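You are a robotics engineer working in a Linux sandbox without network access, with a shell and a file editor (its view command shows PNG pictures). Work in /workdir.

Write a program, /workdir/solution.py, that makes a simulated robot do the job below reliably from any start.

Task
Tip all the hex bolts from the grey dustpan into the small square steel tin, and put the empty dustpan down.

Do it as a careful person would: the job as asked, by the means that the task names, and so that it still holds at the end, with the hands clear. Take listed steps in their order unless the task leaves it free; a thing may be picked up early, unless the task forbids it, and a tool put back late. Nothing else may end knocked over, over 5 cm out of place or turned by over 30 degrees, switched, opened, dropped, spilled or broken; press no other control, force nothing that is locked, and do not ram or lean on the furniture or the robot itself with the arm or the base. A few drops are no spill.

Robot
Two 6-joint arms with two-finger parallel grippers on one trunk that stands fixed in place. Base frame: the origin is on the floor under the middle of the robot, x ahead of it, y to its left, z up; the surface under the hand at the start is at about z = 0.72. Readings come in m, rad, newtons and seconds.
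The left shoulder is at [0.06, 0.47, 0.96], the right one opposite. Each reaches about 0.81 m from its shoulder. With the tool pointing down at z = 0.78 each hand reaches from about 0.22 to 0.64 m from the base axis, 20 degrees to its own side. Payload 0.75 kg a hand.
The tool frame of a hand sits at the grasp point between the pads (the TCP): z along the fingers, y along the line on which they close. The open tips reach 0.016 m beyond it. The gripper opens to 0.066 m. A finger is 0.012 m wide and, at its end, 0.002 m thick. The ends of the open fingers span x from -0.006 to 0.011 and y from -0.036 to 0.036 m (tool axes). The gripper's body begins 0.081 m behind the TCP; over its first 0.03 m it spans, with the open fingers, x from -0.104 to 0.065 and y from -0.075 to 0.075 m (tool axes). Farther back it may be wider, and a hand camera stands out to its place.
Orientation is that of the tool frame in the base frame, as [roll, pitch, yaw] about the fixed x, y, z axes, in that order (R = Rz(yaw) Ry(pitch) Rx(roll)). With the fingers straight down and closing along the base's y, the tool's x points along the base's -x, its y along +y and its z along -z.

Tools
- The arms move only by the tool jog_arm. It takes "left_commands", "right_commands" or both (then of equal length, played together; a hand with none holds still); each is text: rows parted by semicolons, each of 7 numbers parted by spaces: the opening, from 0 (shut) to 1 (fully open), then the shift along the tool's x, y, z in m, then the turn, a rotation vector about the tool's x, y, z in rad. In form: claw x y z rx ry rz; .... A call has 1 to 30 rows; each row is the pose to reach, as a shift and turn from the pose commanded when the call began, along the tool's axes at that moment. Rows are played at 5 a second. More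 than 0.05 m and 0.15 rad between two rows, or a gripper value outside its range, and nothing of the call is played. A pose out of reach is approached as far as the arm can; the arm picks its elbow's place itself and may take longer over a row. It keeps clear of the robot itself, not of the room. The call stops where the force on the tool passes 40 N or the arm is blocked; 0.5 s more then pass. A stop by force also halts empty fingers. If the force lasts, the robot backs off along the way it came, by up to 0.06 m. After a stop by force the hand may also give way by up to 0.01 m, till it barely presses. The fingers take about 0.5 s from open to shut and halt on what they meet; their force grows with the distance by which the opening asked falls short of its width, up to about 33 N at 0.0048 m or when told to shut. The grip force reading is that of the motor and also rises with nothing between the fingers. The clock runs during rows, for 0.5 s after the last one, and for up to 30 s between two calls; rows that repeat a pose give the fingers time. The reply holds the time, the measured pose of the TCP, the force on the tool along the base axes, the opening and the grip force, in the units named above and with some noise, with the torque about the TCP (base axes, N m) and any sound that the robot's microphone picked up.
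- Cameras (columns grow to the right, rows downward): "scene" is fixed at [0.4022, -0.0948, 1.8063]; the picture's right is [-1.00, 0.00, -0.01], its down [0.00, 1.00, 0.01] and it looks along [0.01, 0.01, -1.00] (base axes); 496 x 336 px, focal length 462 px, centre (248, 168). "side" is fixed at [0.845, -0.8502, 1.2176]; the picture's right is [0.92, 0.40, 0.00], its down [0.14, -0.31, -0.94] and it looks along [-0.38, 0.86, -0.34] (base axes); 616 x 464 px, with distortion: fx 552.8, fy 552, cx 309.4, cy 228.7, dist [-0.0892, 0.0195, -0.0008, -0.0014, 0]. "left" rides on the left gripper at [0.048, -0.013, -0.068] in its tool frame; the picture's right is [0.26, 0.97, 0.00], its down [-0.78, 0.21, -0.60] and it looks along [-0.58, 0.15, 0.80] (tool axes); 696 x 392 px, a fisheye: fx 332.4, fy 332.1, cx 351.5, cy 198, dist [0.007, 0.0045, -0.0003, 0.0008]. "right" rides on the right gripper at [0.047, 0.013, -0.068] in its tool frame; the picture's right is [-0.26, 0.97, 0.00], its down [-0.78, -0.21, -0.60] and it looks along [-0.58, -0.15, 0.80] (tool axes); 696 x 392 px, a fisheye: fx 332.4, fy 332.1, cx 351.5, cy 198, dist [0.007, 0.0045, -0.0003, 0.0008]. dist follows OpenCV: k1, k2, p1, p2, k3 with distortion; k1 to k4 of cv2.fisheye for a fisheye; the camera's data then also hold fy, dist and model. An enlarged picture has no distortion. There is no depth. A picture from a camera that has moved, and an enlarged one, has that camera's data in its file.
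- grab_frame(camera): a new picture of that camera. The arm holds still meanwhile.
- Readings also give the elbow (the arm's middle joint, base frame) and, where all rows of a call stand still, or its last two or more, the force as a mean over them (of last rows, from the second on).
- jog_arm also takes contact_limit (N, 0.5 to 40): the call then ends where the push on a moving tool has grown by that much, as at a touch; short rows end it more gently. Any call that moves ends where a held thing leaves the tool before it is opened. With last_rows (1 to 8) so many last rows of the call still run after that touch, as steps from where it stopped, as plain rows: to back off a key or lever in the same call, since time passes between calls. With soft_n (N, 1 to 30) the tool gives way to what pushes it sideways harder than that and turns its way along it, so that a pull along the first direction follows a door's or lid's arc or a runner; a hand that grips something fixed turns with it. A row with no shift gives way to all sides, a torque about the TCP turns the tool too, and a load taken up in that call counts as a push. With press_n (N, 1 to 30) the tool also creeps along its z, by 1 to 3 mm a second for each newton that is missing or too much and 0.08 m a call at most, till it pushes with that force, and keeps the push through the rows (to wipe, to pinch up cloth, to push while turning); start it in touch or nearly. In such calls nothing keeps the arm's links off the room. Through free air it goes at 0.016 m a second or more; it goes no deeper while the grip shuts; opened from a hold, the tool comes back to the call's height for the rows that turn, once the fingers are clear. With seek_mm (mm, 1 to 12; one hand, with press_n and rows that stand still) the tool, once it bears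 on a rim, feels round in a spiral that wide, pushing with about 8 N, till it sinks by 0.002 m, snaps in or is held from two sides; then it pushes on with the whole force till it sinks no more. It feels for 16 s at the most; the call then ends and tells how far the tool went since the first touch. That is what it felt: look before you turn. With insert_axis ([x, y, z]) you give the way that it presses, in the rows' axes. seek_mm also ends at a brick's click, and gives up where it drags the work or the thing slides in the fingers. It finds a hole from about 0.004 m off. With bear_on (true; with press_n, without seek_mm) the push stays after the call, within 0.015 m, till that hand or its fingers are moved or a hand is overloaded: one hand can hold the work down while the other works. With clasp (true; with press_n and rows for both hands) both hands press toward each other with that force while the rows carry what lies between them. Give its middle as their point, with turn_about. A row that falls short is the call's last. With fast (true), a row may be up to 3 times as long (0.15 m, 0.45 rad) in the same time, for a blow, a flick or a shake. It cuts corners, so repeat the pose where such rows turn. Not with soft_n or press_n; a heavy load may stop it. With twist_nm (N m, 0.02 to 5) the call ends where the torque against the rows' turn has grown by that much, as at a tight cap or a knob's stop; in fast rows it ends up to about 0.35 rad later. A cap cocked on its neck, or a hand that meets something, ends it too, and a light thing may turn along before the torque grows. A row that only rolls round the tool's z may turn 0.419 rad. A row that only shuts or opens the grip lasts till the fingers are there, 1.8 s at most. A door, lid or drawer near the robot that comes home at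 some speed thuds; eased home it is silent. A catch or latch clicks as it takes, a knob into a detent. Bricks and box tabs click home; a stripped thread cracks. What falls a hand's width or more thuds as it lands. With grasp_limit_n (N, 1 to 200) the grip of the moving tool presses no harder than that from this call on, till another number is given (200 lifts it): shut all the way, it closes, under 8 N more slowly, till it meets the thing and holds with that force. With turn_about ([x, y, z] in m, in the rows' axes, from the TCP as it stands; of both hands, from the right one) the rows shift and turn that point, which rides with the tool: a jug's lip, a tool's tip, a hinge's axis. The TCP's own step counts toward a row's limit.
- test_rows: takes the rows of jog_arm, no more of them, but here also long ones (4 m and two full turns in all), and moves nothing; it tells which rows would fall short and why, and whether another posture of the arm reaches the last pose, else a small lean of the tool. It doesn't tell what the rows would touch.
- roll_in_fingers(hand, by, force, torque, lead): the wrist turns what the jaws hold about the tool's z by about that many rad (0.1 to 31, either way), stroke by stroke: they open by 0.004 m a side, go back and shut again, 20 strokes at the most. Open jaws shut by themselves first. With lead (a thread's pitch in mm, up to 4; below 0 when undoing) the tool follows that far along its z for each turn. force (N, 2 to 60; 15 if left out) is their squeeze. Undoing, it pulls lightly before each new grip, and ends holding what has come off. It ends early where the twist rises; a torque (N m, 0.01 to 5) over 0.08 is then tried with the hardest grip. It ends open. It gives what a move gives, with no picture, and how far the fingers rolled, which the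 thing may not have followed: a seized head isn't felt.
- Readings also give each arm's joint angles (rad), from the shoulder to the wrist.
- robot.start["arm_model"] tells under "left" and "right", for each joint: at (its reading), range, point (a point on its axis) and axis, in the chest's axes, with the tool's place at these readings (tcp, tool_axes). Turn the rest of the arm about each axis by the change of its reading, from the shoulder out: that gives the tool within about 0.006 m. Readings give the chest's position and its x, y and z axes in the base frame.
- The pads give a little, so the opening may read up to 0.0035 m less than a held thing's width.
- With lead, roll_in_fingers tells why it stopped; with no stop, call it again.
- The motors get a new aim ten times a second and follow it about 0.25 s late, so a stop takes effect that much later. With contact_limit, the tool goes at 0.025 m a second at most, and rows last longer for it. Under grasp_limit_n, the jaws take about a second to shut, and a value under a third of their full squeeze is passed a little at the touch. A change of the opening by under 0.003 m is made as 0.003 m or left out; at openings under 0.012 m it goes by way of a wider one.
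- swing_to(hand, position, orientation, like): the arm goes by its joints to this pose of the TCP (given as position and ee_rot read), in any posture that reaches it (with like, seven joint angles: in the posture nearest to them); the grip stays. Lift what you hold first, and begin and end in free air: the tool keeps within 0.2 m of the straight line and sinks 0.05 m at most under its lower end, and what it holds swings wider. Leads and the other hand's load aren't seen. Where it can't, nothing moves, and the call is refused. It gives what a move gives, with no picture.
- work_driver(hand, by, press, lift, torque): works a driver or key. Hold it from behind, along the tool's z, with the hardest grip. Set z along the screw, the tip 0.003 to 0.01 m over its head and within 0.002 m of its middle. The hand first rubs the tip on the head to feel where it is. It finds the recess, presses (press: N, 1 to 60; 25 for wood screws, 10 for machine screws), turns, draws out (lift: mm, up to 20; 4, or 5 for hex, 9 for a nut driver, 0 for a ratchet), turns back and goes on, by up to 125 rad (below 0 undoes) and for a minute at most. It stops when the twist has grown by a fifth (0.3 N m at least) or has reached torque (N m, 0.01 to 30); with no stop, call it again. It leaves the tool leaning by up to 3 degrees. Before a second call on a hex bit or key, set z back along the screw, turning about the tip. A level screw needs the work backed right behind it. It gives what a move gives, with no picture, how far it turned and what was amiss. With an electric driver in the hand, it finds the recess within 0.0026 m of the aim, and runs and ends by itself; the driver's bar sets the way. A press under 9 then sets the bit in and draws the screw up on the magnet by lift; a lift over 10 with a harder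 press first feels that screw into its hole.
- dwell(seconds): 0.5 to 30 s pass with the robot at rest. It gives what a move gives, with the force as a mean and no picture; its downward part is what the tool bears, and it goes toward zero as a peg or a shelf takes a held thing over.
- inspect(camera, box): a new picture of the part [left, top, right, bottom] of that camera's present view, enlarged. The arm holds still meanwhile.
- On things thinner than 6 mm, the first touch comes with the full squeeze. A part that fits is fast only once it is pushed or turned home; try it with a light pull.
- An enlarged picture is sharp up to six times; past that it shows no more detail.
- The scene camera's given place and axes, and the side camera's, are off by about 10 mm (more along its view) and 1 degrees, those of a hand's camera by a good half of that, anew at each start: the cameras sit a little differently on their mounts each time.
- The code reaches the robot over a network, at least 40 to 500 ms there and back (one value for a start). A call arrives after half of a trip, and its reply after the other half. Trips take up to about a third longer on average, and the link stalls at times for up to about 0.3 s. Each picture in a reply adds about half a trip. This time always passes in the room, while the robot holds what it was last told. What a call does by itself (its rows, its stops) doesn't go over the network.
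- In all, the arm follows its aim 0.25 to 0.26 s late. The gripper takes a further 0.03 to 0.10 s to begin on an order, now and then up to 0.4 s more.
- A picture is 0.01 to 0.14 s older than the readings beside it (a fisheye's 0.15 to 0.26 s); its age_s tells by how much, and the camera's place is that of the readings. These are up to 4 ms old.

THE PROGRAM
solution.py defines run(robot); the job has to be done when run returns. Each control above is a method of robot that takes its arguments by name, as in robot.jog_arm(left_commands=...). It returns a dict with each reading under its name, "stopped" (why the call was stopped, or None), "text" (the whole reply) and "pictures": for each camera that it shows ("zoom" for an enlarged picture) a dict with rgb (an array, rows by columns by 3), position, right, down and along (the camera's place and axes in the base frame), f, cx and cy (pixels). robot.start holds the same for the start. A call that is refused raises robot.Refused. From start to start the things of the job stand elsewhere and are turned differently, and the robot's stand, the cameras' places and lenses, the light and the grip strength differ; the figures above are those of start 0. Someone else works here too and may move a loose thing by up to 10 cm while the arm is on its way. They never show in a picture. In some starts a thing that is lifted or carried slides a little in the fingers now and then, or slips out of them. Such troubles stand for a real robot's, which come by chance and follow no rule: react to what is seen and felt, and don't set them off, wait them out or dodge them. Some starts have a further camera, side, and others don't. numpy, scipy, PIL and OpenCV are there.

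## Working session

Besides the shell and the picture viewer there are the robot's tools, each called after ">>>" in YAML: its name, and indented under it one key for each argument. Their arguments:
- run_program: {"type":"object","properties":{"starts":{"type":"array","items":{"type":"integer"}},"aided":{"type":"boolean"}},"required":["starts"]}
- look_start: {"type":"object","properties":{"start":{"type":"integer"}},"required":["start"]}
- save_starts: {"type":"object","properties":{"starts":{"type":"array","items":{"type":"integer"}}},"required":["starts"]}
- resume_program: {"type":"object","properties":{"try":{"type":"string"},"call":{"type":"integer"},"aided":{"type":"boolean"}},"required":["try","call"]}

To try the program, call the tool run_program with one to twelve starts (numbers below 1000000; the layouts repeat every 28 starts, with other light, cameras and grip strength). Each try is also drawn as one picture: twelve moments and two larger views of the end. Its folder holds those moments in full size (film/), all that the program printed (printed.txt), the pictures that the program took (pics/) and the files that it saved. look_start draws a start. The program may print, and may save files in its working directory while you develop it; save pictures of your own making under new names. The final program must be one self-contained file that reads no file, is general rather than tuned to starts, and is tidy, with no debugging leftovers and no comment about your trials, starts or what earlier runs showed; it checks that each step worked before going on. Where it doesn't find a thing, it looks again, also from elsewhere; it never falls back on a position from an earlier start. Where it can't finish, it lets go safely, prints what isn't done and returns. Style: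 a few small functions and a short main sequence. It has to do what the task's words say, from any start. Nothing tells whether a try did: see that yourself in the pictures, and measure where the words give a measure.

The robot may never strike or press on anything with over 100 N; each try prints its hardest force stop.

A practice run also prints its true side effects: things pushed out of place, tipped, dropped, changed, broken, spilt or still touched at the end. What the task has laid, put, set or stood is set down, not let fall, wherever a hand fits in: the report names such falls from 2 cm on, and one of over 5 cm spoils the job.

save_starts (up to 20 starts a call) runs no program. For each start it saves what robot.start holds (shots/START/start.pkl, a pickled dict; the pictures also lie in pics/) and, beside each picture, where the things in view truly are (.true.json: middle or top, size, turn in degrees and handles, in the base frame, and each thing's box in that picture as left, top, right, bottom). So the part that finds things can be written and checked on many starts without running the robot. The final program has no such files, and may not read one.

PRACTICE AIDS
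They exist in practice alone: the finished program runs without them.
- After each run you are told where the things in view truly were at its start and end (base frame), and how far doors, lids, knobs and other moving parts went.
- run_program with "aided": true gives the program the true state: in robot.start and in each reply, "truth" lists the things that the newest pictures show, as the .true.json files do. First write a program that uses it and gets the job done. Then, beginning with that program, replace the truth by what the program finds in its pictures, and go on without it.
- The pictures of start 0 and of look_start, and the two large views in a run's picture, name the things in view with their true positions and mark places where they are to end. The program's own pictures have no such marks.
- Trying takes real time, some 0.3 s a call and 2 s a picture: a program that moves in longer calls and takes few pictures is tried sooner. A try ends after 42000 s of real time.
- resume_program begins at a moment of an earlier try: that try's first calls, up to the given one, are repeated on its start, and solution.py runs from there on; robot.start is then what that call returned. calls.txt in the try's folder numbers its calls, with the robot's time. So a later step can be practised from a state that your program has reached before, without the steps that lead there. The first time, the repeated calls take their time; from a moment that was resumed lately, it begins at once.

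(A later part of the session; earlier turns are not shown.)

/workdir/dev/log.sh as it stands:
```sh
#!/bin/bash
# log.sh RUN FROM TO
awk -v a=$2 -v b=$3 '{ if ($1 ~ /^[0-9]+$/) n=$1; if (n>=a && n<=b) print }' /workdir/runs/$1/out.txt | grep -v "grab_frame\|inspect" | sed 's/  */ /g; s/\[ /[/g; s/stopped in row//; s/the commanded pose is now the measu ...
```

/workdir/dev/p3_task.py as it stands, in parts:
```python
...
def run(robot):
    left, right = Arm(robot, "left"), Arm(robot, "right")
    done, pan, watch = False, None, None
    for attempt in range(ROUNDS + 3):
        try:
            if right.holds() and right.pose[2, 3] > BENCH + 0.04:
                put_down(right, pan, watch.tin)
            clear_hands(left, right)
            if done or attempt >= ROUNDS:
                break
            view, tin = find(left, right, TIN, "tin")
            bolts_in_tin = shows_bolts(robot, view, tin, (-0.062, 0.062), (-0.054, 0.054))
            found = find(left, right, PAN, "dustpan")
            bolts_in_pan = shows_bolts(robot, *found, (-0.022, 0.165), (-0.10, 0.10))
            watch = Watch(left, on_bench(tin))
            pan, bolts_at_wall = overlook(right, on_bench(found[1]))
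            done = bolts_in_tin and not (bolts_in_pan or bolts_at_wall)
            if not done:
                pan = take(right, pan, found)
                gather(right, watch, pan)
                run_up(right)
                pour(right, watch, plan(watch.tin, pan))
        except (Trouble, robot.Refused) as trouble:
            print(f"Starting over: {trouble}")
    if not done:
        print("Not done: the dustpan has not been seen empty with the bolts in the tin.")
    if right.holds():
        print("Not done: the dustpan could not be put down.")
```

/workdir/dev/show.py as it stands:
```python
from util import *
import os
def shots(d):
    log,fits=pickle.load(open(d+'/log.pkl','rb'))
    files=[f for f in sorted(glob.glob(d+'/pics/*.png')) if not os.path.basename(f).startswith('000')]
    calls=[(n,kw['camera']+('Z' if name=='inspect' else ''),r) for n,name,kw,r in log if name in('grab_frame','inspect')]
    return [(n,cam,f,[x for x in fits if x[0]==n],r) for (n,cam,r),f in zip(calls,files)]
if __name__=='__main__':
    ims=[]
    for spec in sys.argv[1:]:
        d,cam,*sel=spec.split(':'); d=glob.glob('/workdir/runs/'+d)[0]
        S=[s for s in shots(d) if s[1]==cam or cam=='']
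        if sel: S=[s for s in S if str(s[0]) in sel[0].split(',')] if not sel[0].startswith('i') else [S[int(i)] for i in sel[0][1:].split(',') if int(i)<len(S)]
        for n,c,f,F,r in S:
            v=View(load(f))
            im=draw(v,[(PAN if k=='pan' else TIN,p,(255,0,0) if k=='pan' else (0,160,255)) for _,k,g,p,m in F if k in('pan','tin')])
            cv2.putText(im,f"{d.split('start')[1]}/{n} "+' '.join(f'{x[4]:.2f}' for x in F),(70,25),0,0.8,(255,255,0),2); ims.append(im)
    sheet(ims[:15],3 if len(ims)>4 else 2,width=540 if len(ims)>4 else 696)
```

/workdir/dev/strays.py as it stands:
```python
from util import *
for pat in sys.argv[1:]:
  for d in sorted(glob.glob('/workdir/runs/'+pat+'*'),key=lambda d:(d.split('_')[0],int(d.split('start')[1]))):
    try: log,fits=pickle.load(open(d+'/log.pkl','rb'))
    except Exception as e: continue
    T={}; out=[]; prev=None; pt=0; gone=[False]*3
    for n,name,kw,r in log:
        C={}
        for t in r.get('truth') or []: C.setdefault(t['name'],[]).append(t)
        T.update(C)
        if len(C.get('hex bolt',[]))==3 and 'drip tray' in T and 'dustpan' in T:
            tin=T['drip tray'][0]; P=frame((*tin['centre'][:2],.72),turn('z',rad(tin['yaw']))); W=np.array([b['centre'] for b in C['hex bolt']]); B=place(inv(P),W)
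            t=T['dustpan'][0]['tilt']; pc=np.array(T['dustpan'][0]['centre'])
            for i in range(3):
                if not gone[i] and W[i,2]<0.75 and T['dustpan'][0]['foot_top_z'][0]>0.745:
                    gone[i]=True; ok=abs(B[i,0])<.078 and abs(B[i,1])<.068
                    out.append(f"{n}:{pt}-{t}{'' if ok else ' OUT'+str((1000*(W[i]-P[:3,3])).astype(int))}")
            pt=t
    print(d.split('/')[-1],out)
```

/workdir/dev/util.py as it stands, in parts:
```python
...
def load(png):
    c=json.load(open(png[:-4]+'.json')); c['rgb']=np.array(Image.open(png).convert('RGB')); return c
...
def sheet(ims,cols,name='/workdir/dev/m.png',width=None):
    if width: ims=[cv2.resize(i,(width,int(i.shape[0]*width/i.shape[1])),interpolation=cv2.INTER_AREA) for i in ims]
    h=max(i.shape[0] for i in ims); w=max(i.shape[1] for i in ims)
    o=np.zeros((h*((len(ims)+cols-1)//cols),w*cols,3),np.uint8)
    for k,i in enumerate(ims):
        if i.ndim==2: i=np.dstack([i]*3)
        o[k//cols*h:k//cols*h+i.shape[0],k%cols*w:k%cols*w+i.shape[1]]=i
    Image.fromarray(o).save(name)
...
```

>>> run_program:
  starts: [56,57,58,59,60,62,68,72,75,78,81,82]
  aided: true

```text
start 56: the program ran to its end; ended at 146 s after 82 calls; force stops 0; side effects: none; picture: runs/014_start56/film.png
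truly, at the start (base frame, m): dustpan middle [0.598, -0.25, 0.752], turned -180.0 degrees; drip tray middle [0.401, 0.037, 0.745], turned -89.0 degrees; hex bolt middle [0.56, -0.28, 0.73], turned 180.0 degrees; hex bolt middle [0.56, -0.26, 0.73], turned -180.0 degrees; hex bolt middle [0.56, -0.24, 0.73], turned -180.0 degrees; brass priming plug middle [0.63, 0.19, 0.73], turned -180.0 degrees
truly, at the end (base frame, m): dustpan middle [0.607, -0.249, 0.752], turned 178.0 degrees; drip tray middle [0.401, 0.037, 0.745], turned -89.0 degrees; hex bolt middle [0.366, 0.077, 0.737], turned -115.0 degrees; hex bolt middle [0.386, 0.031, 0.728], turned -12.0 degrees; hex bolt middle [0.359, 0.06, 0.728], turned -10.0 degrees

start 57: the program ran to its end; ended at 181 s after 95 calls; force stops 0; side effects: none; picture: runs/014_start57/film.png
truly, at the start (base frame, m): dustpan middle [0.548, -0.3, 0.752], turned 180.0 degrees; drip tray middle [0.513, -0.037, 0.745], turned 109.0 degrees; hex bolt middle [0.51, -0.33, 0.73], turned 180.0 degrees; hex bolt middle [0.51, -0.31, 0.73], turned 180.0 degrees; hex bolt middle [0.51, -0.29, 0.73], turned 180.0 degrees; brass priming plug middle [0.58, 0.14, 0.73], turned 180.0 degrees; pressure gauge middle [0.65, -0.562, 0.801], turned -90.0 degrees
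truly, at the end (base frame, m): dustpan middle [0.549, -0.281, 0.752], turned -180.0 degrees; drip tray middle [0.513, -0.037, 0.745], turned 109.0 degrees; hex bolt middle [0.451, 0.008, 0.736], turned 22.0 degrees; hex bolt middle [0.466, 0.001, 0.729], turned 133.0 degrees; hex bolt middle [0.447, 0.095, 0.726], turned 106.0 degrees; pressure gauge middle [0.65, -0.562, 0.801], turned -90.0 degrees; pressure gauge middle [0.59, 0.389, 0.732], turned 180.0 degrees; far cover screw middle [0.65, 0.5, 0.779], slid to 0.0 (shut 0.0, open 0.007)
truly, parts that move: far cover screw slides from 0 (shut) to 7 (open) mm: 0 at the start, 0 to 0 on the way, 0 at the end

start 58: the program ran to its end; ended at 111 s after 56 calls; force stops 3, the hardest at 40 N; side effects: floor dustpan tipped; floor dustpan is still touched; picture: runs/014_start58/film.png
truly, at the start (base frame, m): dustpan middle [0.598, -0.25, 0.752], turned -180.0 degrees; drip tray middle [0.559, 0.023, 0.745], turned 97.0 degrees; hex bolt middle [0.56, -0.28, 0.73], turned 180.0 degrees; hex bolt middle [0.56, -0.26, 0.73], turned -180.0 degrees; hex bolt middle [0.56, -0.24, 0.73], turned -180.0 degrees
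truly, at the end (base frame, m): dustpan middle [0.645, -0.228, 0.9], turned 166.0 degrees; drip tray middle [0.559, 0.023, 0.745], turned 97.0 degrees; hex bolt middle [0.537, -0.006, 0.731], turned 159.0 degrees; hex bolt middle [0.541, 0.032, 0.731], turned -53.0 degrees; hex bolt middle [0.545, 0.05, 0.73], turned -57.0 degrees; pressure gauge middle [0.7, -0.512, 0.801], turned -90.0 degrees; brass manifold block middle [0.7, -0.55, 0.74], turned -90.0 degrees; brass priming plug middle [0.7, -0.59, 0.77], turned -90.0 degrees; white dust cap middle [0.855, -0.478, 0.729], turned 93.0 degrees; unfinished jet pump middle [0.9, -0.138, 0.862], turned -90.0 degrees; white dust cap middle [0.87, -0.52, 0.729], turned -77.0 degrees; parts tray middle [0.9, -0.5, 0.74], turned -90.0 degrees; white dust cap middle [0.865, -0.582, 0.729], turned -177.0 degrees; brass pipe nipple middle [0.66, -0.68, 0.745], turned 180.0 degrees; brass pipe nipple middle [0.74, -0.68, 0.745], turned 180.0 degrees; white dust cap middle [0.9, -0.04, 0.976], turned -90.0 degrees

start 59: the program ran to its end; ended at 113 s after 60 calls; force stops 1, the hardest at 44 N; side effects: none; picture: runs/014_start59/film.png
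truly, at the start (base frame, m): dustpan middle [0.598, -0.25, 0.752], turned -180.0 degrees; drip tray middle [0.46, 0.11, 0.745], turned 15.0 degrees; hex bolt middle [0.56, -0.28, 0.73], turned 180.0 degrees; hex bolt middle [0.56, -0.26, 0.73], turned -180.0 degrees; hex bolt middle [0.56, -0.24, 0.73], turned -180.0 degrees; brass priming plug middle [0.63, 0.19, 0.73], turned -180.0 degrees
truly, at the end (base frame, m): dustpan middle [0.602, -0.254, 0.752], turned -180.0 degrees; drip tray middle [0.459, 0.11, 0.745], turned 15.0 degrees; hex bolt middle [0.457, 0.152, 0.729], turned -17.0 degrees; hex bolt middle [0.429, 0.145, 0.729], turned 117.0 degrees; hex bolt middle [0.384, 0.141, 0.744], turned 9.0 degrees

start 60: the program ran to its end; ended at 117 s after 55 calls; force stops 0; side effects: none; picture: runs/014_start60/film.png
truly, at the start (base frame, m): dustpan middle [0.498, -0.3, 0.752], turned -180.0 degrees; drip tray middle [0.445, -0.094, 0.745], turned 0.0 degrees; hex bolt middle [0.46, -0.33, 0.73], turned 180.0 degrees; hex bolt middle [0.46, -0.31, 0.73], turned -180.0 degrees; hex bolt middle [0.46, -0.29, 0.73], turned -180.0 degrees; brass priming plug middle [0.53, 0.14, 0.73], turned -180.0 degrees; pressure gauge middle [0.6, -0.562, 0.801], turned -90.0 degrees
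truly, at the end (base frame, m): dustpan middle [0.509, -0.306, 0.752], turned 179.0 degrees; drip tray middle [0.445, -0.094, 0.745], turned 0.0 degrees; hex bolt middle [0.375, -0.065, 0.744], turned 156.0 degrees; hex bolt middle [0.394, -0.064, 0.73], turned 60.0 degrees; hex bolt middle [0.389, -0.042, 0.744], turned -98.0 degrees; pressure gauge middle [0.6, -0.562, 0.801], turned -90.0 degrees; pressure gauge middle [0.54, 0.389, 0.732], turned -180.0 degrees; terminal box middle [0.6, 0.56, 0.745], turned -90.0 degrees; brass priming plug middle [0.6, -0.64, 0.77], turned -90.0 degrees

start 62: the program ran to its end; ended at 113 s after 56 calls; force stops 0; side effects: none; picture: runs/014_start62/film.png
truly, at the start (base frame, m): dustpan middle [0.498, -0.25, 0.752], turned 180.0 degrees; drip tray middle [0.501, 0.06, 0.745], turned -36.0 degrees; hex bolt middle [0.46, -0.28, 0.73], turned 180.0 degrees; hex bolt middle [0.46, -0.26, 0.73], turned 180.0 degrees; hex bolt middle [0.46, -0.24, 0.73], turned 180.0 degrees; brass priming plug middle [0.53, 0.19, 0.73], turned 180.0 degrees; brass manifold block middle [0.6, 0.3, 0.74], turned -90.0 degrees
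truly, at the end (base frame, m): dustpan middle [0.499, -0.246, 0.752], turned 180.0 degrees; drip tray middle [0.5, 0.06, 0.745], turned -35.0 degrees; hex bolt middle [0.445, 0.055, 0.728], turned 57.0 degrees; hex bolt middle [0.487, 0.125, 0.731], turned 37.0 degrees; hex bolt middle [0.523, 0.086, 0.73], turned -3.0 degrees; pressure gauge middle [0.6, -0.512, 0.801], turned -90.0 degrees; pressure gauge middle [0.54, 0.439, 0.732], turned 180.0 degrees; far cover screw middle [0.6, 0.55, 0.779], slid to 0.0 (shut 0.0, open 0.007); brass priming plug middle [0.6, -0.59, 0.77], turned -90.0 degrees; brass manifold block middle [0.6, -0.55, 0.74], turned -90.0 degrees
truly, parts that move: far cover screw slides from 0 (shut) to 7 (open) mm: 0 at the start, 0 to 0 on the way, 0 at the end

start 68: the program ran to its end; ended at 493 s after 271 calls; force stops 0; side effects: none; picture: runs/014_start68/film.png
truly, at the start (base frame, m): dustpan middle [0.598, -0.3, 0.752], turned 180.0 degrees; drip tray middle [0.395, 0.037, 0.745], turned 32.0 degrees; hex bolt middle [0.56, -0.33, 0.73], turned 180.0 degrees; hex bolt middle [0.56, -0.31, 0.73], turned 180.0 degrees; hex bolt middle [0.56, -0.29, 0.73], turned 180.0 degrees; brass priming plug middle [0.63, 0.14, 0.73], turned 180.0 degrees
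truly, at the end (base frame, m): dustpan middle [0.601, -0.263, 0.752], turned -179.0 degrees; drip tray middle [0.395, 0.037, 0.745], turned 32.0 degrees; hex bolt middle [0.385, 0.087, 0.73], turned 172.0 degrees; hex bolt middle [0.33, 0.033, 0.729], turned -23.0 degrees; hex bolt middle [0.33, 0.059, 0.731], turned 16.0 degrees

start 72: the program ran to its end; ended at 235 s after 132 calls; force stops 0; side effects: none; picture: runs/014_start72/film.png
truly, at the start (base frame, m): dustpan middle [0.598, -0.25, 0.752], turned 180.0 degrees; drip tray middle [0.577, -0.007, 0.745], turned 109.0 degrees; hex bolt middle [0.56, -0.28, 0.73], turned 180.0 degrees; hex bolt middle [0.56, -0.26, 0.73], turned 180.0 degrees; hex bolt middle [0.56, -0.24, 0.73], turned 180.0 degrees; brass priming plug middle [0.63, 0.19, 0.73], turned 180.0 degrees
truly, at the end (base frame, m): dustpan middle [0.648, -0.356, 0.752], turned 175.0 degrees; drip tray middle [0.577, -0.007, 0.745], turned 109.0 degrees; hex bolt middle [0.549, 0.012, 0.729], turned -56.0 degrees; hex bolt middle [0.534, 0.043, 0.73], turned 32.0 degrees; hex bolt middle [0.536, -0.025, 0.729], turned -39.0 degrees

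start 75: the program ran to its end; ended at 187 s after 103 calls; force stops 0; side effects: none; picture: runs/014_start75/film.png
truly, at the start (base frame, m): dustpan middle [0.548, -0.25, 0.752], turned 180.0 degrees; drip tray middle [0.323, 0.079, 0.745], turned -167.0 degrees; hex bolt middle [0.51, -0.28, 0.73], turned 180.0 degrees; hex bolt middle [0.51, -0.26, 0.73], turned 180.0 degrees; hex bolt middle [0.51, -0.24, 0.73], turned 180.0 degrees; brass priming plug middle [0.58, 0.19, 0.73], turned 180.0 degrees
truly, at the end (base frame, m): dustpan middle [0.553, -0.261, 0.752], turned 177.0 degrees; drip tray middle [0.322, 0.079, 0.745], turned -167.0 degrees; hex bolt middle [0.291, 0.038, 0.728], turned 54.0 degrees; hex bolt middle [0.315, 0.132, 0.729], turned -1.0 degrees; hex bolt middle [0.291, 0.014, 0.729], turned -161.0 degrees; pressure gauge middle [0.65, -0.512, 0.801], turned -90.0 degrees; pressure gauge middle [0.59, 0.439, 0.732], turned 180.0 degrees

start 78: the program ran to its end; ended at 412 s after 222 calls; force stops 0; side effects: none; picture: runs/014_start78/film.png
truly, at the start (base frame, m): dustpan middle [0.498, -0.25, 0.752], turned -180.0 degrees; drip tray middle [0.298, 0.105, 0.745], turned 68.0 degrees; hex bolt middle [0.46, -0.28, 0.73], turned 180.0 degrees; hex bolt middle [0.46, -0.26, 0.73], turned -180.0 degrees; hex bolt middle [0.46, -0.24, 0.73], turned -180.0 degrees; brass priming plug middle [0.53, 0.19, 0.73], turned -180.0 degrees
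truly, at the end (base frame, m): dustpan middle [0.537, -0.282, 0.752], turned 178.0 degrees; drip tray middle [0.297, 0.105, 0.745], turned 68.0 degrees; hex bolt middle [0.234, 0.098, 0.73], turned 74.0 degrees; hex bolt middle [0.292, 0.129, 0.728], turned -61.0 degrees; hex bolt middle [0.268, 0.074, 0.73], turned -172.0 degrees; pressure gauge middle [0.6, -0.512, 0.801], turned -90.0 degrees; pressure gauge middle [0.54, 0.439, 0.732], turned -180.0 degrees; far cover screw middle [0.6, 0.55, 0.779], slid to 0.0 (shut 0.0, open 0.007); brass priming plug middle [0.6, -0.59, 0.77], turned -90.0 degrees; brass manifold block middle [0.6, -0.55, 0.74], turned -90.0 degrees
truly, parts that move: far cover screw slides from 0 (shut) to 7 (open) mm: 0 at the start, 0 to 0 on the way, 0 at the end

start 81: the program ran to its end; ended at 180 s after 95 calls; force stops 0; side effects: none; picture: runs/014_start81/film.png
truly, at the start (base frame, m): dustpan middle [0.498, -0.3, 0.752], turned 180.0 degrees; drip tray middle [0.385, -0.034, 0.745], turned 158.0 degrees; hex bolt middle [0.46, -0.33, 0.73], turned 180.0 degrees; hex bolt middle [0.46, -0.31, 0.73], turned 180.0 degrees; hex bolt middle [0.46, -0.29, 0.73], turned 180.0 degrees; brass priming plug middle [0.53, 0.14, 0.73], turned 180.0 degrees; pressure gauge middle [0.6, -0.562, 0.801], turned -90.0 degrees; brass manifold block middle [0.6, 0.25, 0.74], turned -90.0 degrees
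truly, at the end (base frame, m): dustpan middle [0.53, -0.261, 0.752], turned -179.0 degrees; drip tray middle [0.385, -0.034, 0.745], turned 158.0 degrees; hex bolt middle [0.391, -0.023, 0.73], turned 50.0 degrees; hex bolt middle [0.313, -0.034, 0.729], turned 90.0 degrees; hex bolt middle [0.363, 0.025, 0.729], turned -176.0 degrees; pressure gauge middle [0.6, -0.562, 0.801], turned -90.0 degrees; pressure gauge middle [0.54, 0.389, 0.732], turned 180.0 degrees; terminal box middle [0.6, 0.56, 0.745], turned -90.0 degrees; brass priming plug middle [0.6, -0.64, 0.77], turned -90.0 degrees

start 82: the program ran to its end; ended at 195 s after 97 calls; force stops 0; side effects: none; picture: runs/014_start82/film.png
truly, at the start (base frame, m): dustpan middle [0.548, -0.25, 0.752], turned -180.0 degrees; drip tray middle [0.459, 0.12, 0.745], turned -86.0 degrees; hex bolt middle [0.51, -0.28, 0.73], turned 180.0 degrees; hex bolt middle [0.51, -0.26, 0.73], turned -180.0 degrees; hex bolt middle [0.51, -0.24, 0.73], turned -180.0 degrees
truly, at the end (base frame, m): dustpan middle [0.508, -0.373, 0.752], turned -178.0 degrees; drip tray middle [0.458, 0.12, 0.745], turned -85.0 degrees; hex bolt middle [0.407, 0.15, 0.728], turned -66.0 degrees; hex bolt middle [0.493, 0.178, 0.728], turned 100.0 degrees; hex bolt middle [0.441, 0.188, 0.728], turned 8.0 degrees; pressure gauge middle [0.65, -0.512, 0.801], turned -90.0 degrees; pressure gauge middle [0.59, 0.439, 0.732], turned -180.0 degrees
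truly, parts that move: thread taper turntable turns from 0 (shut) to 360 (open) degrees: 0 at the start, 0 to 0 on the way, 0 at the end
```

```bash
cd /workdir/dev; OMP_NUM_THREADS=1 python3 summ.py 014 | sed 's/Starting over: //g'; OMP_NUM_THREADS=1 python3 strays.py 014; ./log.sh 014_start58 24 60 125
```

```text
     014_start56 n82 in3/3 tilt0 tinmoves[] minpan0.61 spots[0.02,0.21,0.1,0.02,0.24,0.08,0.03,0.28,0.03,0.08] [19:gather SLIP]
     014_start57 n95 in2/3 tilt0 tinmoves[] minpan0.59 spots[0.01,0.19,0.06,0.03,0.22,0.04,0.27,0.03,0.22,0.03,0.1]
     014_start58 n56 in3/3 tilt69 tinmoves[] minpan0.61 spots[0.01,0.24,0.11,0.03] [49:put_down FORCE] [50:put_down FORCE] [51:put_down FORCE] [52:put_down the right hand does not g] [53:put_down the right hand does not g] [54:put_down the right hand does not g] [55:put_down the right hand does not g] [56:put_down the right hand does not g] [56:put_down Not done: the dustpan has not been seen ] [56:put_down Not done: the dustpan could not be put d]
     014_start59 n60 in3/3 tilt0 tinmoves[] minpan0.61 spots[0.01,0.21,0.1,0.03,0.21,0.04,0.08] [46:clear_hands FORCE]
     014_start60 n55 in3/3 tilt0 tinmoves[] minpan0.58 spots[0.02,0.27,0.09,0.03,0.28,0.04,0.08]
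     014_start62 n56 in3/3 tilt0 tinmoves[] minpan0.41 spots[0.01,0.26,0.08,0.03,0.23,0.03,0.08]
     014_start68 n271 in3/3 tilt0 tinmoves[] minpan0.58 spots[0.01,0.27,0.12,0.03,0.2,0.03,0.11,0.03,0.2,0.03,0.13,0.03,0.2,0.02,0.14,0.03,0.2,0.03,0.12,0.04,0.2,0.03,0.11,0.03] [271:clear_hands Not done: the dustpan has not been seen ]
     014_start72 n132 in3/3 tilt0 tinmoves[] minpan0.56 spots[0.02,0.24,0.12,0.01,0.23,0.1,0.01,0.24,0.13,0.01,0.24,0.11,0.03,0.3,0.03,0.1,0.3,0.04,0.09] [19:gather SLIP] [40:gather SLIP] [61:gather SLIP] [118:take the dustpan has moved]
     014_start75 n103 in3/3 tilt0 tinmoves[] minpan0.59 spots[0.02,0.19,0.12,0.03,0.23,0.06,0.12,0.03,0.23,0.03,0.1]
     014_start78 n222 in3/3 tilt0 tinmoves[] minpan0.46 spots[0.01,0.18,0.15,0.11,0.14,0.01,0.23,0.25,0.13,0.16,0.01,0.19,0.26,0.07,0.27,0.05,0.11,0.27,0.05,0.12,0.03,0.27,0.05,0.1,0.03] [27:gather the bolts do not gather] [60:gather the bolts do not gather] [128:take the dustpan has moved] [222:clear_hands Not done: the dustpan has not been seen ]
     014_start81 n95 in3/3 tilt0 tinmoves[] minpan0.57 spots[0.01,0.23,0.1,0.01,0.22,0.1,0.03,0.23,0.03,0.11,0.23,0.03,0.08] [19:gather SLIP] [81:take the dustpan has moved]
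     014_start82 n97 in3/3 tilt0 tinmoves[] minpan0.66 spots[0.02,0.24,0.06,0.02,0.02,0.23,0.2,0.02,0.06,0.24,0.04,0.24,0.06,0.07] [23:run_up SLIP] [42:gather SLIP]
014_start56 ['60:12-58', '60:12-58', '60:12-58']
014_start57 ['33:13-61', '73:13-61', '73:13-61 OUT[-66 132   6]']
014_start58 ['37:14-62', '37:14-62', '37:14-62']
014_start59 ['36:12-61', '36:12-61', '36:12-61']
014_start60 ['32:11-57', '32:11-57', '32:11-57']
014_start62 ['33:12-59', '33:12-59', '33:12-59']
014_start68 ['37:12-59', '37:12-59', '37:12-59']
014_start72 ['95:14-62', '95:14-62', '95:14-62']
014_start75 ['36:11-60', '36:11-60', '36:11-60']
014_start78 ['102:10-57', '102:10-57', '102:10-57']
014_start81 ['56:13-59', '56:13-59', '56:13-59']
014_start82 ['74:13-60', '74:13-60', '74:13-60']
 24 43.9 run_up r [534 -414 864] w3.4 | pan[521 -291 874] y174.0 t30 f0.752 b[-25 -221 116][-24 -206 115][-59 -201 135]
 course [120. 150.]
 25 47.0 pour r [545 -408 857] w3.4 | pan[519 -286 854] y-180.0 t6 f0.799 b[-21 -214 104][-21 -199 103][-61 -198 107]
 26 48.1 pour r [547 -406 876] w3.4 | pan[522 -284 870] y179.0 t5 f0.821 b[-15 -213 120][-15 -198 118][-55 -196 121]
 27 54.0 pour r [483 -254 890] w3.4 | pan[578 -178 876] y120.0 t14 f0.796 b[114 -178 130][127 -171 128][109 -136 120]
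 28 55.1 pour r [487 -254 881] w3.4 | pan[581 -177 869] y120.0 t10 f0.801 b[116 -175 122][129 -168 119][110 -133 114]
 fit pan 0.63 at[572 -184 862] ypr[123 9 10] d[13 13 2][-8 -5 1]
 30 57.5 pour r [478 -276 861] w3.4 | pan[568 -195 844] y122.0 t10 f0.781 b[100 -189 90][113 -181 87][92 -147 85]
 31 58.8 pour r [481 -275 880] w3.4 | pan[570 -193 867] y123.0 t8 f0.809 b[103 -186 117][116 -177 114][95 -143 112]
 fit pan 0.65 at[561 -199 862] ypr[125 5 11] d[-1 0 0][0 0 0]
 33 61.4 pour r [498 -275 909] w3.4 | pan[584 -190 895] y126.0 t11 f0.824 b[116 -180 147][129 -171 145][106 -138 139]
 34 62.5 pour r [498 -272 910] w3.4 | pan[583 -186 896] y127.0 t12 f0.823 b[115 -175 149][128 -166 146][105 -133 140]
 35 63.6 pour r [498 -273 899] w3.4 | pan[583 -187 883] y126.0 t12 f0.808 b[115 -178 134][127 -169 131][105 -136 125]
 fit pan 0.61 at[577 -196 875] ypr[128 10 12] d[0 -3 -3][0 0 -1]
 37 68.3 pour r [576 -181 1026] w2.7 | pan[608 -84 965] y-173.0 t62 f0.77 b[-22 -29 11][-18 9 11][-14 27 10]
 fit pan 0.75 at[628 -95 965] ypr[-165 54 41] d[2 -16 -11][0 -4 9]
 39 75.0 pour r [495 -235 944] w2.7 | pan[578 -154 907] y127.0 t20 f0.806 b[-22 -29 11][-18 9 11][-14 27 10]
 40 76.1 pour r [498 -245 955] w2.7 | pan[580 -162 922] y127.0 t17 f0.83 b[-22 -29 11][-18 9 11][-14 27 10]
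 41 78.2 put_down r [494 -257 890] w2.7 | pan[577 -170 872] y124.0 t5 f0.828 b[-22 -29 11][-18 9 11][-14 27 10]
 42 79.3 put_down r [495 -259 882] w2.7 | pan[577 -172 863] y124.0 t6 f0.819 b[-22 -29 11][-18 9 11][-14 27 10]
 43 84.8 put_down r [610 -379 876] w2.7 | pan[582 -259 862] y178.0 t7 f0.807 b[-22 -29 11][-18 9 11][-14 27 10]
 44 88.2 put_down r [616 -368 768] w2.7 | pan[590 -251 755] y-179.0 t1 f0.72 b[-22 -29 11][-18 9 11][-14 27 10]
 45 89.3 put_down r [620 -363 780] w2.4 | pan[593 -246 763] y-179.0 t3 f0.72 b[-22 -29 11][-18 9 11][-14 27 10]
 46 91.2 put_down r [630 -360 775] w2.7 | pan[605 -243 762] y-180.0 t3 f0.72 b[-22 -29 11][-18 9 11][-14 27 10]
 47 93.1 put_down r [628 -362 763] w2.7 | pan[605 -244 752] y180.0 t0 f0.72 b[-22 -29 11][-18 9 11][-14 27 10]
 48 94.5 put_down r [629 -362 762] w2.4 | pan[605 -244 752] y180.0 t0 f0.72 b[-22 -29 11][-18 9 11][-14 27 10]
 49 95.8 put_down r [630 -361 763] w2.7 | pan[606 -244 752] y-180.0 t0 f0.72 b[-22 -29 11][-18 9 11][-14 27 10] STOP  3 (righ
Starting over:  3 (right hand): the force on the tool passed its limit at 40 N (the readings are from after the stop); 
 50 99.8 put_down r [646 -357 843] w2.7 | pan[648 -234 843] y176.0 t33 f0.72 b[-22 -29 11][-18 9 11][-14 27 10] STOP  16 (rig
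Starting over:  16 (right hand): the force on the tool passed its limit at 40 N (the readings are from after the stop); 
 51 102.6 put_down r [651 -353 887] w2.7 | pan[655 -229 889] y170.0 t56 f0.72 b[-22 -29 11][-18 9 11][-14 27 10] STOP  11 (ri
Starting over:  11 (right hand): the force on the tool passed its limit at 40 N (the readings are from after the stop); 
 52 104.9 put_down r [650 -351 896] w2.7 | pan[655 -228 897] y168.0 t64 f0.72 b[-22 -29 11][-18 9 11][-14 27 10]
Starting over: the right hand does not get to its place
 53 106.4 put_down r [648 -351 897] w2.7 | pan[653 -227 898] y167.0 t65 f0.72 b[-22 -29 11][-18 9 11][-14 27 10]
Starting over: the right hand does not get to its place
 54 107.9 put_down r [646 -351 898] w2.7 | pan[651 -227 898] y167.0 t66 f0.72 b[-22 -29 11][-18 9 11][-14 27 10]
Starting over: the right hand does not get to its place
 55 109.5 put_down r [642 -351 899] w2.7 | pan[647 -228 900] y166.0 t67 f0.72 b[-22 -29 11][-18 9 11][-14 27 10]
Starting over: the right hand does not get to its place
 56 111.2 put_down r [640 -351 900] w2.7 | pan[645 -228 900] y167.0 t69 f0.72 b[-22 -29 11][-18 9 11][-14 27 10]
Starting over: the right hand does not get to its place
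Not done: the dustpan has not been seen empty with the bolts in the tin.
Not done: the dustpan could not be put down.
```

```bash
cd /workdir/dev; L(){ ./log.sh $1 $2 $3 200 | grep -v "fit \|spots\|Starting" | sed 's/ b\[.*\] STOP/ STOP/; s/ b\[.*//' | cut -c1-170; echo; }; L 014_start58 14 23; L 014_start72 16 20;  L 014_start72 37 41; L 014_start72 58 62; L 014_start72 78 85; L 014_start82 16 24; L 014_start82 39 43; L 014_start59 42 48
```

```text
 15 26.8 take r [620 -363 745] w56.1 | pan[598 -250 752] y-180.0 t0 f0.72
 16 28.7 take r [621 -364 745] w2.7 | pan[598 -246 752] y-180.0 t0 f0.72
 17 30.4 gather r [610 -373 755] w2.4 | pan[589 -254 757] y179.0 t3 f0.717
 18 31.7 gather r [616 -374 777] w2.7 | pan[591 -255 773] y-179.0 t5 f0.722
 19 35.0 gather r [618 -361 906] w2.7 | pan[597 -262 842] y-179.0 t33 f0.737
 20 37.6 gather r [609 -393 855] w3.4 | pan[588 -277 823] y180.0 t16 f0.74
 23 42.8 run_up r [538 -414 889] w3.4 | pan[527 -291 897] y173.0 t27 f0.781

 16 26.8 take r [587 -364 745] w2.5 | pan[598 -247 752] y-180.0 t0 f0.72
 17 28.6 gather r [578 -378 758] w2.6 | pan[588 -258 759] y180.0 t3 f0.715
 18 29.8 gather r [583 -377 779] w2.7 | pan[594 -257 780] y179.0 t3 f0.741
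 19 31.8 gather r [580 -379 813] w0.0 | pan[597 -262 752] y179.0 t0 f0.72 STOP  5 (right hand): the held thing left the tool; 
 20 33.4 clear_hands r [580 -379 813] w45.8 | pan[597 -262 752] y179.0 t0 f0.72

 37 62.0 take r [588 -380 747] w2.5 | pan[597 -262 752] y179.0 t0 f0.72
 38 63.9 gather r [578 -388 757] w2.6 | pan[587 -270 758] y179.0 t3 f0.715
 39 65.1 gather r [586 -390 786] w2.2 | pan[592 -271 752] y180.0 t0 f0.72
 40 67.7 gather r [575 -393 852] w0.0 | pan[587 -283 752] y178.0 t0 f0.72 STOP  8 (right hand): the held thing left the tool; 
 41 69.3 clear_hands r [575 -393 852] w46.0 | pan[587 -283 752] y178.0 t0 f0.72

 58 96.9 take r [571 -399 747] w2.6 | pan[587 -282 752] y178.0 t0 f0.72
 59 98.7 gather r [561 -408 760] w2.6 | pan[578 -289 759] y178.0 t3 f0.716
 60 99.9 gather r [565 -410 779] w2.7 | pan[583 -292 779] y177.0 t2 f0.74
 61 102.1 gather r [563 -415 823] w0.0 | pan[585 -299 752] y176.0 t0 f0.72 STOP  6 (right hand): the held thing left the tool; 
 62 103.7 clear_hands r [562 -414 823] w46.7 | pan[585 -299 752] y176.0 t0 f0.72

 78 129.8 take r [573 -414 745] w55.6 | pan[585 -299 752] y176.0 t0 f0.72
 79 131.5 take r [574 -415 745] w2.5 | pan[585 -297 752] y176.0 t0 f0.72
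 80 133.1 gather r [564 -425 759] w2.7 | pan[576 -306 760] y176.0 t3 f0.72
 81 134.3 gather r [569 -427 780] w2.7 | pan[581 -308 781] y176.0 t3 f0.742
 82 137.5 gather r [557 -416 896] w2.9 | pan[568 -311 839] y175.0 t31 f0.743
 83 140.2 gather r [558 -447 862] w3.4 | pan[574 -328 843] y173.0 t12 f0.783

 16 29.5 take r [546 -369 747] w2.5 | pan[547 -244 752] y-179.0 t0 f0.72
 17 31.0 gather r [536 -380 762] w2.5 | pan[536 -254 761] y-179.0 t3 f0.72
 18 32.4 gather r [540 -380 780] w2.5 | pan[540 -254 781] y-179.0 t4 f0.735
 19 35.8 gather r [533 -368 894] w2.7 | pan[537 -258 838] y-179.0 t31 f0.744
 20 38.5 gather r [534 -400 863] w3.4 | pan[541 -277 842] y179.0 t13 f0.778
 23 43.9 run_up r [532 -418 879] w0.0 | pan[520 -336 752] y-178.0 t0 f0.72 STOP  12 (right hand): the held thing left the tool; 
 24 46.1 clear_hands r [532 -418 879] w46.4 | pan[520 -336 752] y-178.0 t0 f0.72

 39 71.9 take r [520 -454 748] w56.0 | pan[520 -336 752] y-178.0 t0 f0.72
 40 73.8 take r [522 -456 747] w2.5 | pan[520 -331 752] y-178.0 t0 f0.72
 41 75.6 gather r [514 -465 765] w2.9 | pan[512 -340 761] y-178.0 t4 f0.72
 42 79.2 gather r [505 -459 893] w0.0 | pan[509 -379 752] y-179.0 t0 f0.72 STOP  12 (right hand): the held thing left the tool; 
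 43 81.1 clear_hands r [504 -458 892] w45.7 | pan[509 -379 752] y-179.0 t0 f0.72

 42 80.7 put_down r [605 -374 787] w2.7 | pan[594 -259 778] y-179.0 t8 f0.72
 43 82.8 put_down r [610 -371 761] w2.7 | pan[601 -257 756] y-180.0 t2 f0.72
 44 83.9 put_down r [610 -371 761] w2.7 | pan[601 -257 756] y-180.0 t2 f0.72
 45 85.2 put_down r [610 -371 759] w2.7 | pan[601 -257 758] y-180.0 t3 f0.72
 46 86.0 clear_hands r [602 -375 741] w30.0 | pan[602 -254 752] y-180.0 t0 f0.72 STOP  1 (right hand): the force on the tool passed its limit at 44 N (the readings are 
 47 88.0 clear_hands r [595 -375 824] w46.4 | pan[602 -254 752] y-180.0 t0 f0.72
 48 91.6 clear_hands l [326 458 1081] w65.9 | pan[602 -254 752] y-180.0 t0 f0.72
```

```bash
cd /workdir/dev; ./log.sh 014_start57 24 36 150 | grep -v "spots"; ./log.sh 014_start57 60 75 150 | grep -v spots;  OMP_NUM_THREADS=1 python3 lie.py 014 | sed 's/, /,/g; s/None/-/g'
```

```text
 24 44.7 pour r [408 -326 888] w3.5 | pan[519 -259 890] y119.0 t4 f0.843 b[115 -188 143][88 -157 143][82 -128 141]
 25 45.7 pour r [413 -324 883] w3.5 | pan[524 -257 887] y119.0 t2 f0.851 b[120 -184 142][93 -153 143][87 -124 143]
 26 46.7 pour r [408 -328 874] w3.5 | pan[519 -261 876] y119.0 t3 f0.837 b[115 -188 129][88 -158 130][82 -129 130]
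 fit pan 0.60 at[541 -255 846] ypr[121 0 2] d[2 -1 14][0 -2 -1]
 28 49.2 pour r [408 -329 865] w3.5 | pan[517 -257 862] y122.0 t7 f0.806 b[111 -183 113][83 -153 111][76 -124 108]
 29 50.0 pour r [412 -326 869] w3.5 | pan[521 -253 868] y122.0 t7 f0.812 b[116 -179 119][87 -149 118][80 -121 114]
 fit pan 0.66 at[542 -250 837] ypr[123 4 4] d[-2 2 0][1 0 0]
 31 52.4 pour r [420 -323 888] w3.5 | pan[527 -247 884] y124.0 t13 f0.807 b[121 -172 135][92 -144 129][84 -116 123]
 fit pan 0.62 at[549 -247 854] ypr[126 10 4] d[2 2 3][1 -1 1]
 33 56.8 pour r [459 -231 1015] w2.7 | pan[528 -116 996] y166.0 t61 f0.805 b[61 2 181][-48 37 9][39 8 148]
 fit pan 0.67 at[561 -129 984] ypr[171 61 31] d[-10 27 20][0 -5 8]
 35 62.5 pour r [425 -327 907] w2.7 | pan[532 -256 890] y124.0 t17 f0.799 b[76 -114 112][-48 37 9][54 -81 105]
 36 64.7 put_down r [421 -341 877] w2.7 | pan[527 -274 860] y121.0 t12 f0.794 b[71 -124 102][-48 37 9][51 -89 106]
 60 107.7 gather r [540 -427 763] w2.7 | pan[541 -293 762] y-180.0 t4 f0.72 b[-36 -147 13][-48 37 9][-77 -149 12]
 61 110.9 gather r [532 -416 889] w2.7 | pan[541 -302 833] y180.0 t34 f0.736 b[-35 -182 32][-48 37 9][-76 -182 32]
 62 113.5 gather r [535 -446 865] w2.7 | pan[541 -317 848] y179.0 t12 f0.79 b[-33 -172 84][-48 37 9][-74 -172 83]
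 fit pan 0.66 at[572 -327 813] ypr[-180 3 14] d[14 -6 -23][-7 -2 1]
 65 117.7 run_up r [527 -462 878] w3.1 | pan[543 -343 858] y168.0 t29 f0.731 b[52 -203 89][-48 37 9][16 -197 106]
 course [120. 135.]
 66 120.7 pour r [536 -457 861] w3.1 | pan[547 -330 848] y175.0 t10 f0.787 b[62 -188 87][-48 37 9][22 -185 89]
 67 126.3 pour r [413 -326 890] w3.1 | pan[525 -258 891] y120.0 t5 f0.843 b[118 -186 143][-48 37 9][97 -151 141]
 fit pan 0.59 at[546 -253 861] ypr[123 3 2] d[4 0 13][0 -2 -1]
 69 128.7 pour r [416 -324 872] w3.1 | pan[526 -254 868] y122.0 t8 f0.808 b[119 -180 117][-48 37 9][97 -147 113]
 fit pan 0.64 at[547 -251 839] ypr[124 5 5] d[-1 0 1][0 0 0]
 71 131.1 pour r [424 -322 886] w3.1 | pan[533 -246 882] y125.0 t13 f0.805 b[125 -171 131][-48 37 9][102 -139 124]
 fit pan 0.60 at[554 -247 851] ypr[126 10 6] d[0 1 0][0 0 0]
 73 135.4 pour r [461 -228 1015] w2.7 | pan[530 -112 995] y168.0 t61 f0.803 b[-62 45 16][-47 38 9][-66 132 6]
 fit pan 0.64 at[562 -126 983] ypr[173 60 33] d[-9 26 20][0 -4 8]
 75 141.3 pour r [430 -326 907] w2.7 | pan[537 -253 892] y126.0 t17 f0.802 b[-62 45 16][-47 38 9][-66 132 6]
014_start56 [(-19,-87,20),(-19,-100,34),(5,-112,-4)] -> [-,-,-]
014_start57 [(-22,-113,-4),(17,-104,28),(45,-113,-1)] -> [(64,-114,-6),-,(104,-115,-3)]
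014_start58 [(-20,-97,1),(-20,-112,1),(19,-113,-2)] -> [-,-,-]
014_start59 [(-20,-94,0),(-19,-113,1),(20,-113,-2)] -> [-,-,-]
014_start60 [(-21,-96,4),(-20,-111,4),(19,-113,-3)] -> [-,-,-]
014_start62 [(-32,-92,96),(-16,-100,91),(10,-114,-3)] -> [-,-,-]
014_start68 [(-19,-113,-3),(-35,-78,100),(20,-112,-3)] -> [-,-,-]
014_start72 [(-24,-99,-8),(-25,-113,-7),(15,-113,-7)] -> [-,-,-]
014_start75 [(-20,-113,-3),(19,-113,-1),(59,-113,-3)] -> [-,-,-]
014_start78 [(-34,-78,97),(-19,-100,46),(3,-113,-4)] -> [-,-,-]
014_start81 [(-25,-91,57),(-14,-98,66),(9,-113,-4)] -> [-,-,-]
014_start82 [(-20,-114,-3),(18,-113,-2),(59,-111,1)] -> [-,-,-]
```

```bash
cd /workdir/dev; cat > patches.py <<'E'
from util import *
ims=[]
for spec in sys.argv[1:]:
    d,cam,sel=spec.split(':'); d=glob.glob('/workdir/runs/'+d)[0]
    log,fits=pickle.load(open(d+'/log.pkl','rb'))
    P=[f for f in fits if f[1]=='spots' and f[2][3]==cam]
    for i in sel.split(','):
        if int(i)>=len(P): continue
        r=P[int(i)][2][2]; e=np.sqrt(np.maximum(cv2.cornerMinEigenVal(cv2.GaussianBlur(r,(7,7),1.2),11),0))
        im=np.dstack([np.nan_to_num(np.clip((np.exp(r)-15),0,255)).astype(np.uint8)]*3); im[e>0.08,0]=np.clip(im[e>0.08,0].astype(int)+60,0,255)
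        im=cv2.resize(im,None,fx=1.3,fy=1.3); cv2.putText(im,f"{d.split('start')[1]}/{i} {P[int(i)][4]}",(5,im.shape[0]-8),0,0.5,(255,255,0),1); ims.append(im)
sheet(ims,5)
E
python3 patches.py 014_start68:right:0,1,3 014_start57:right:1,2 014_start78:right:0,1,2,4 014_start72:right:2 014_start82:right:1,2 014_start75:right:1 014_start78:left:0,1,2,3,4 014_start57:left:0,1; cp m.png m2.png;  python3 show.py 014_start68:right:i2 014_start78:right:i0 014_start78:left:i1,2
```

```text
(no output)
```

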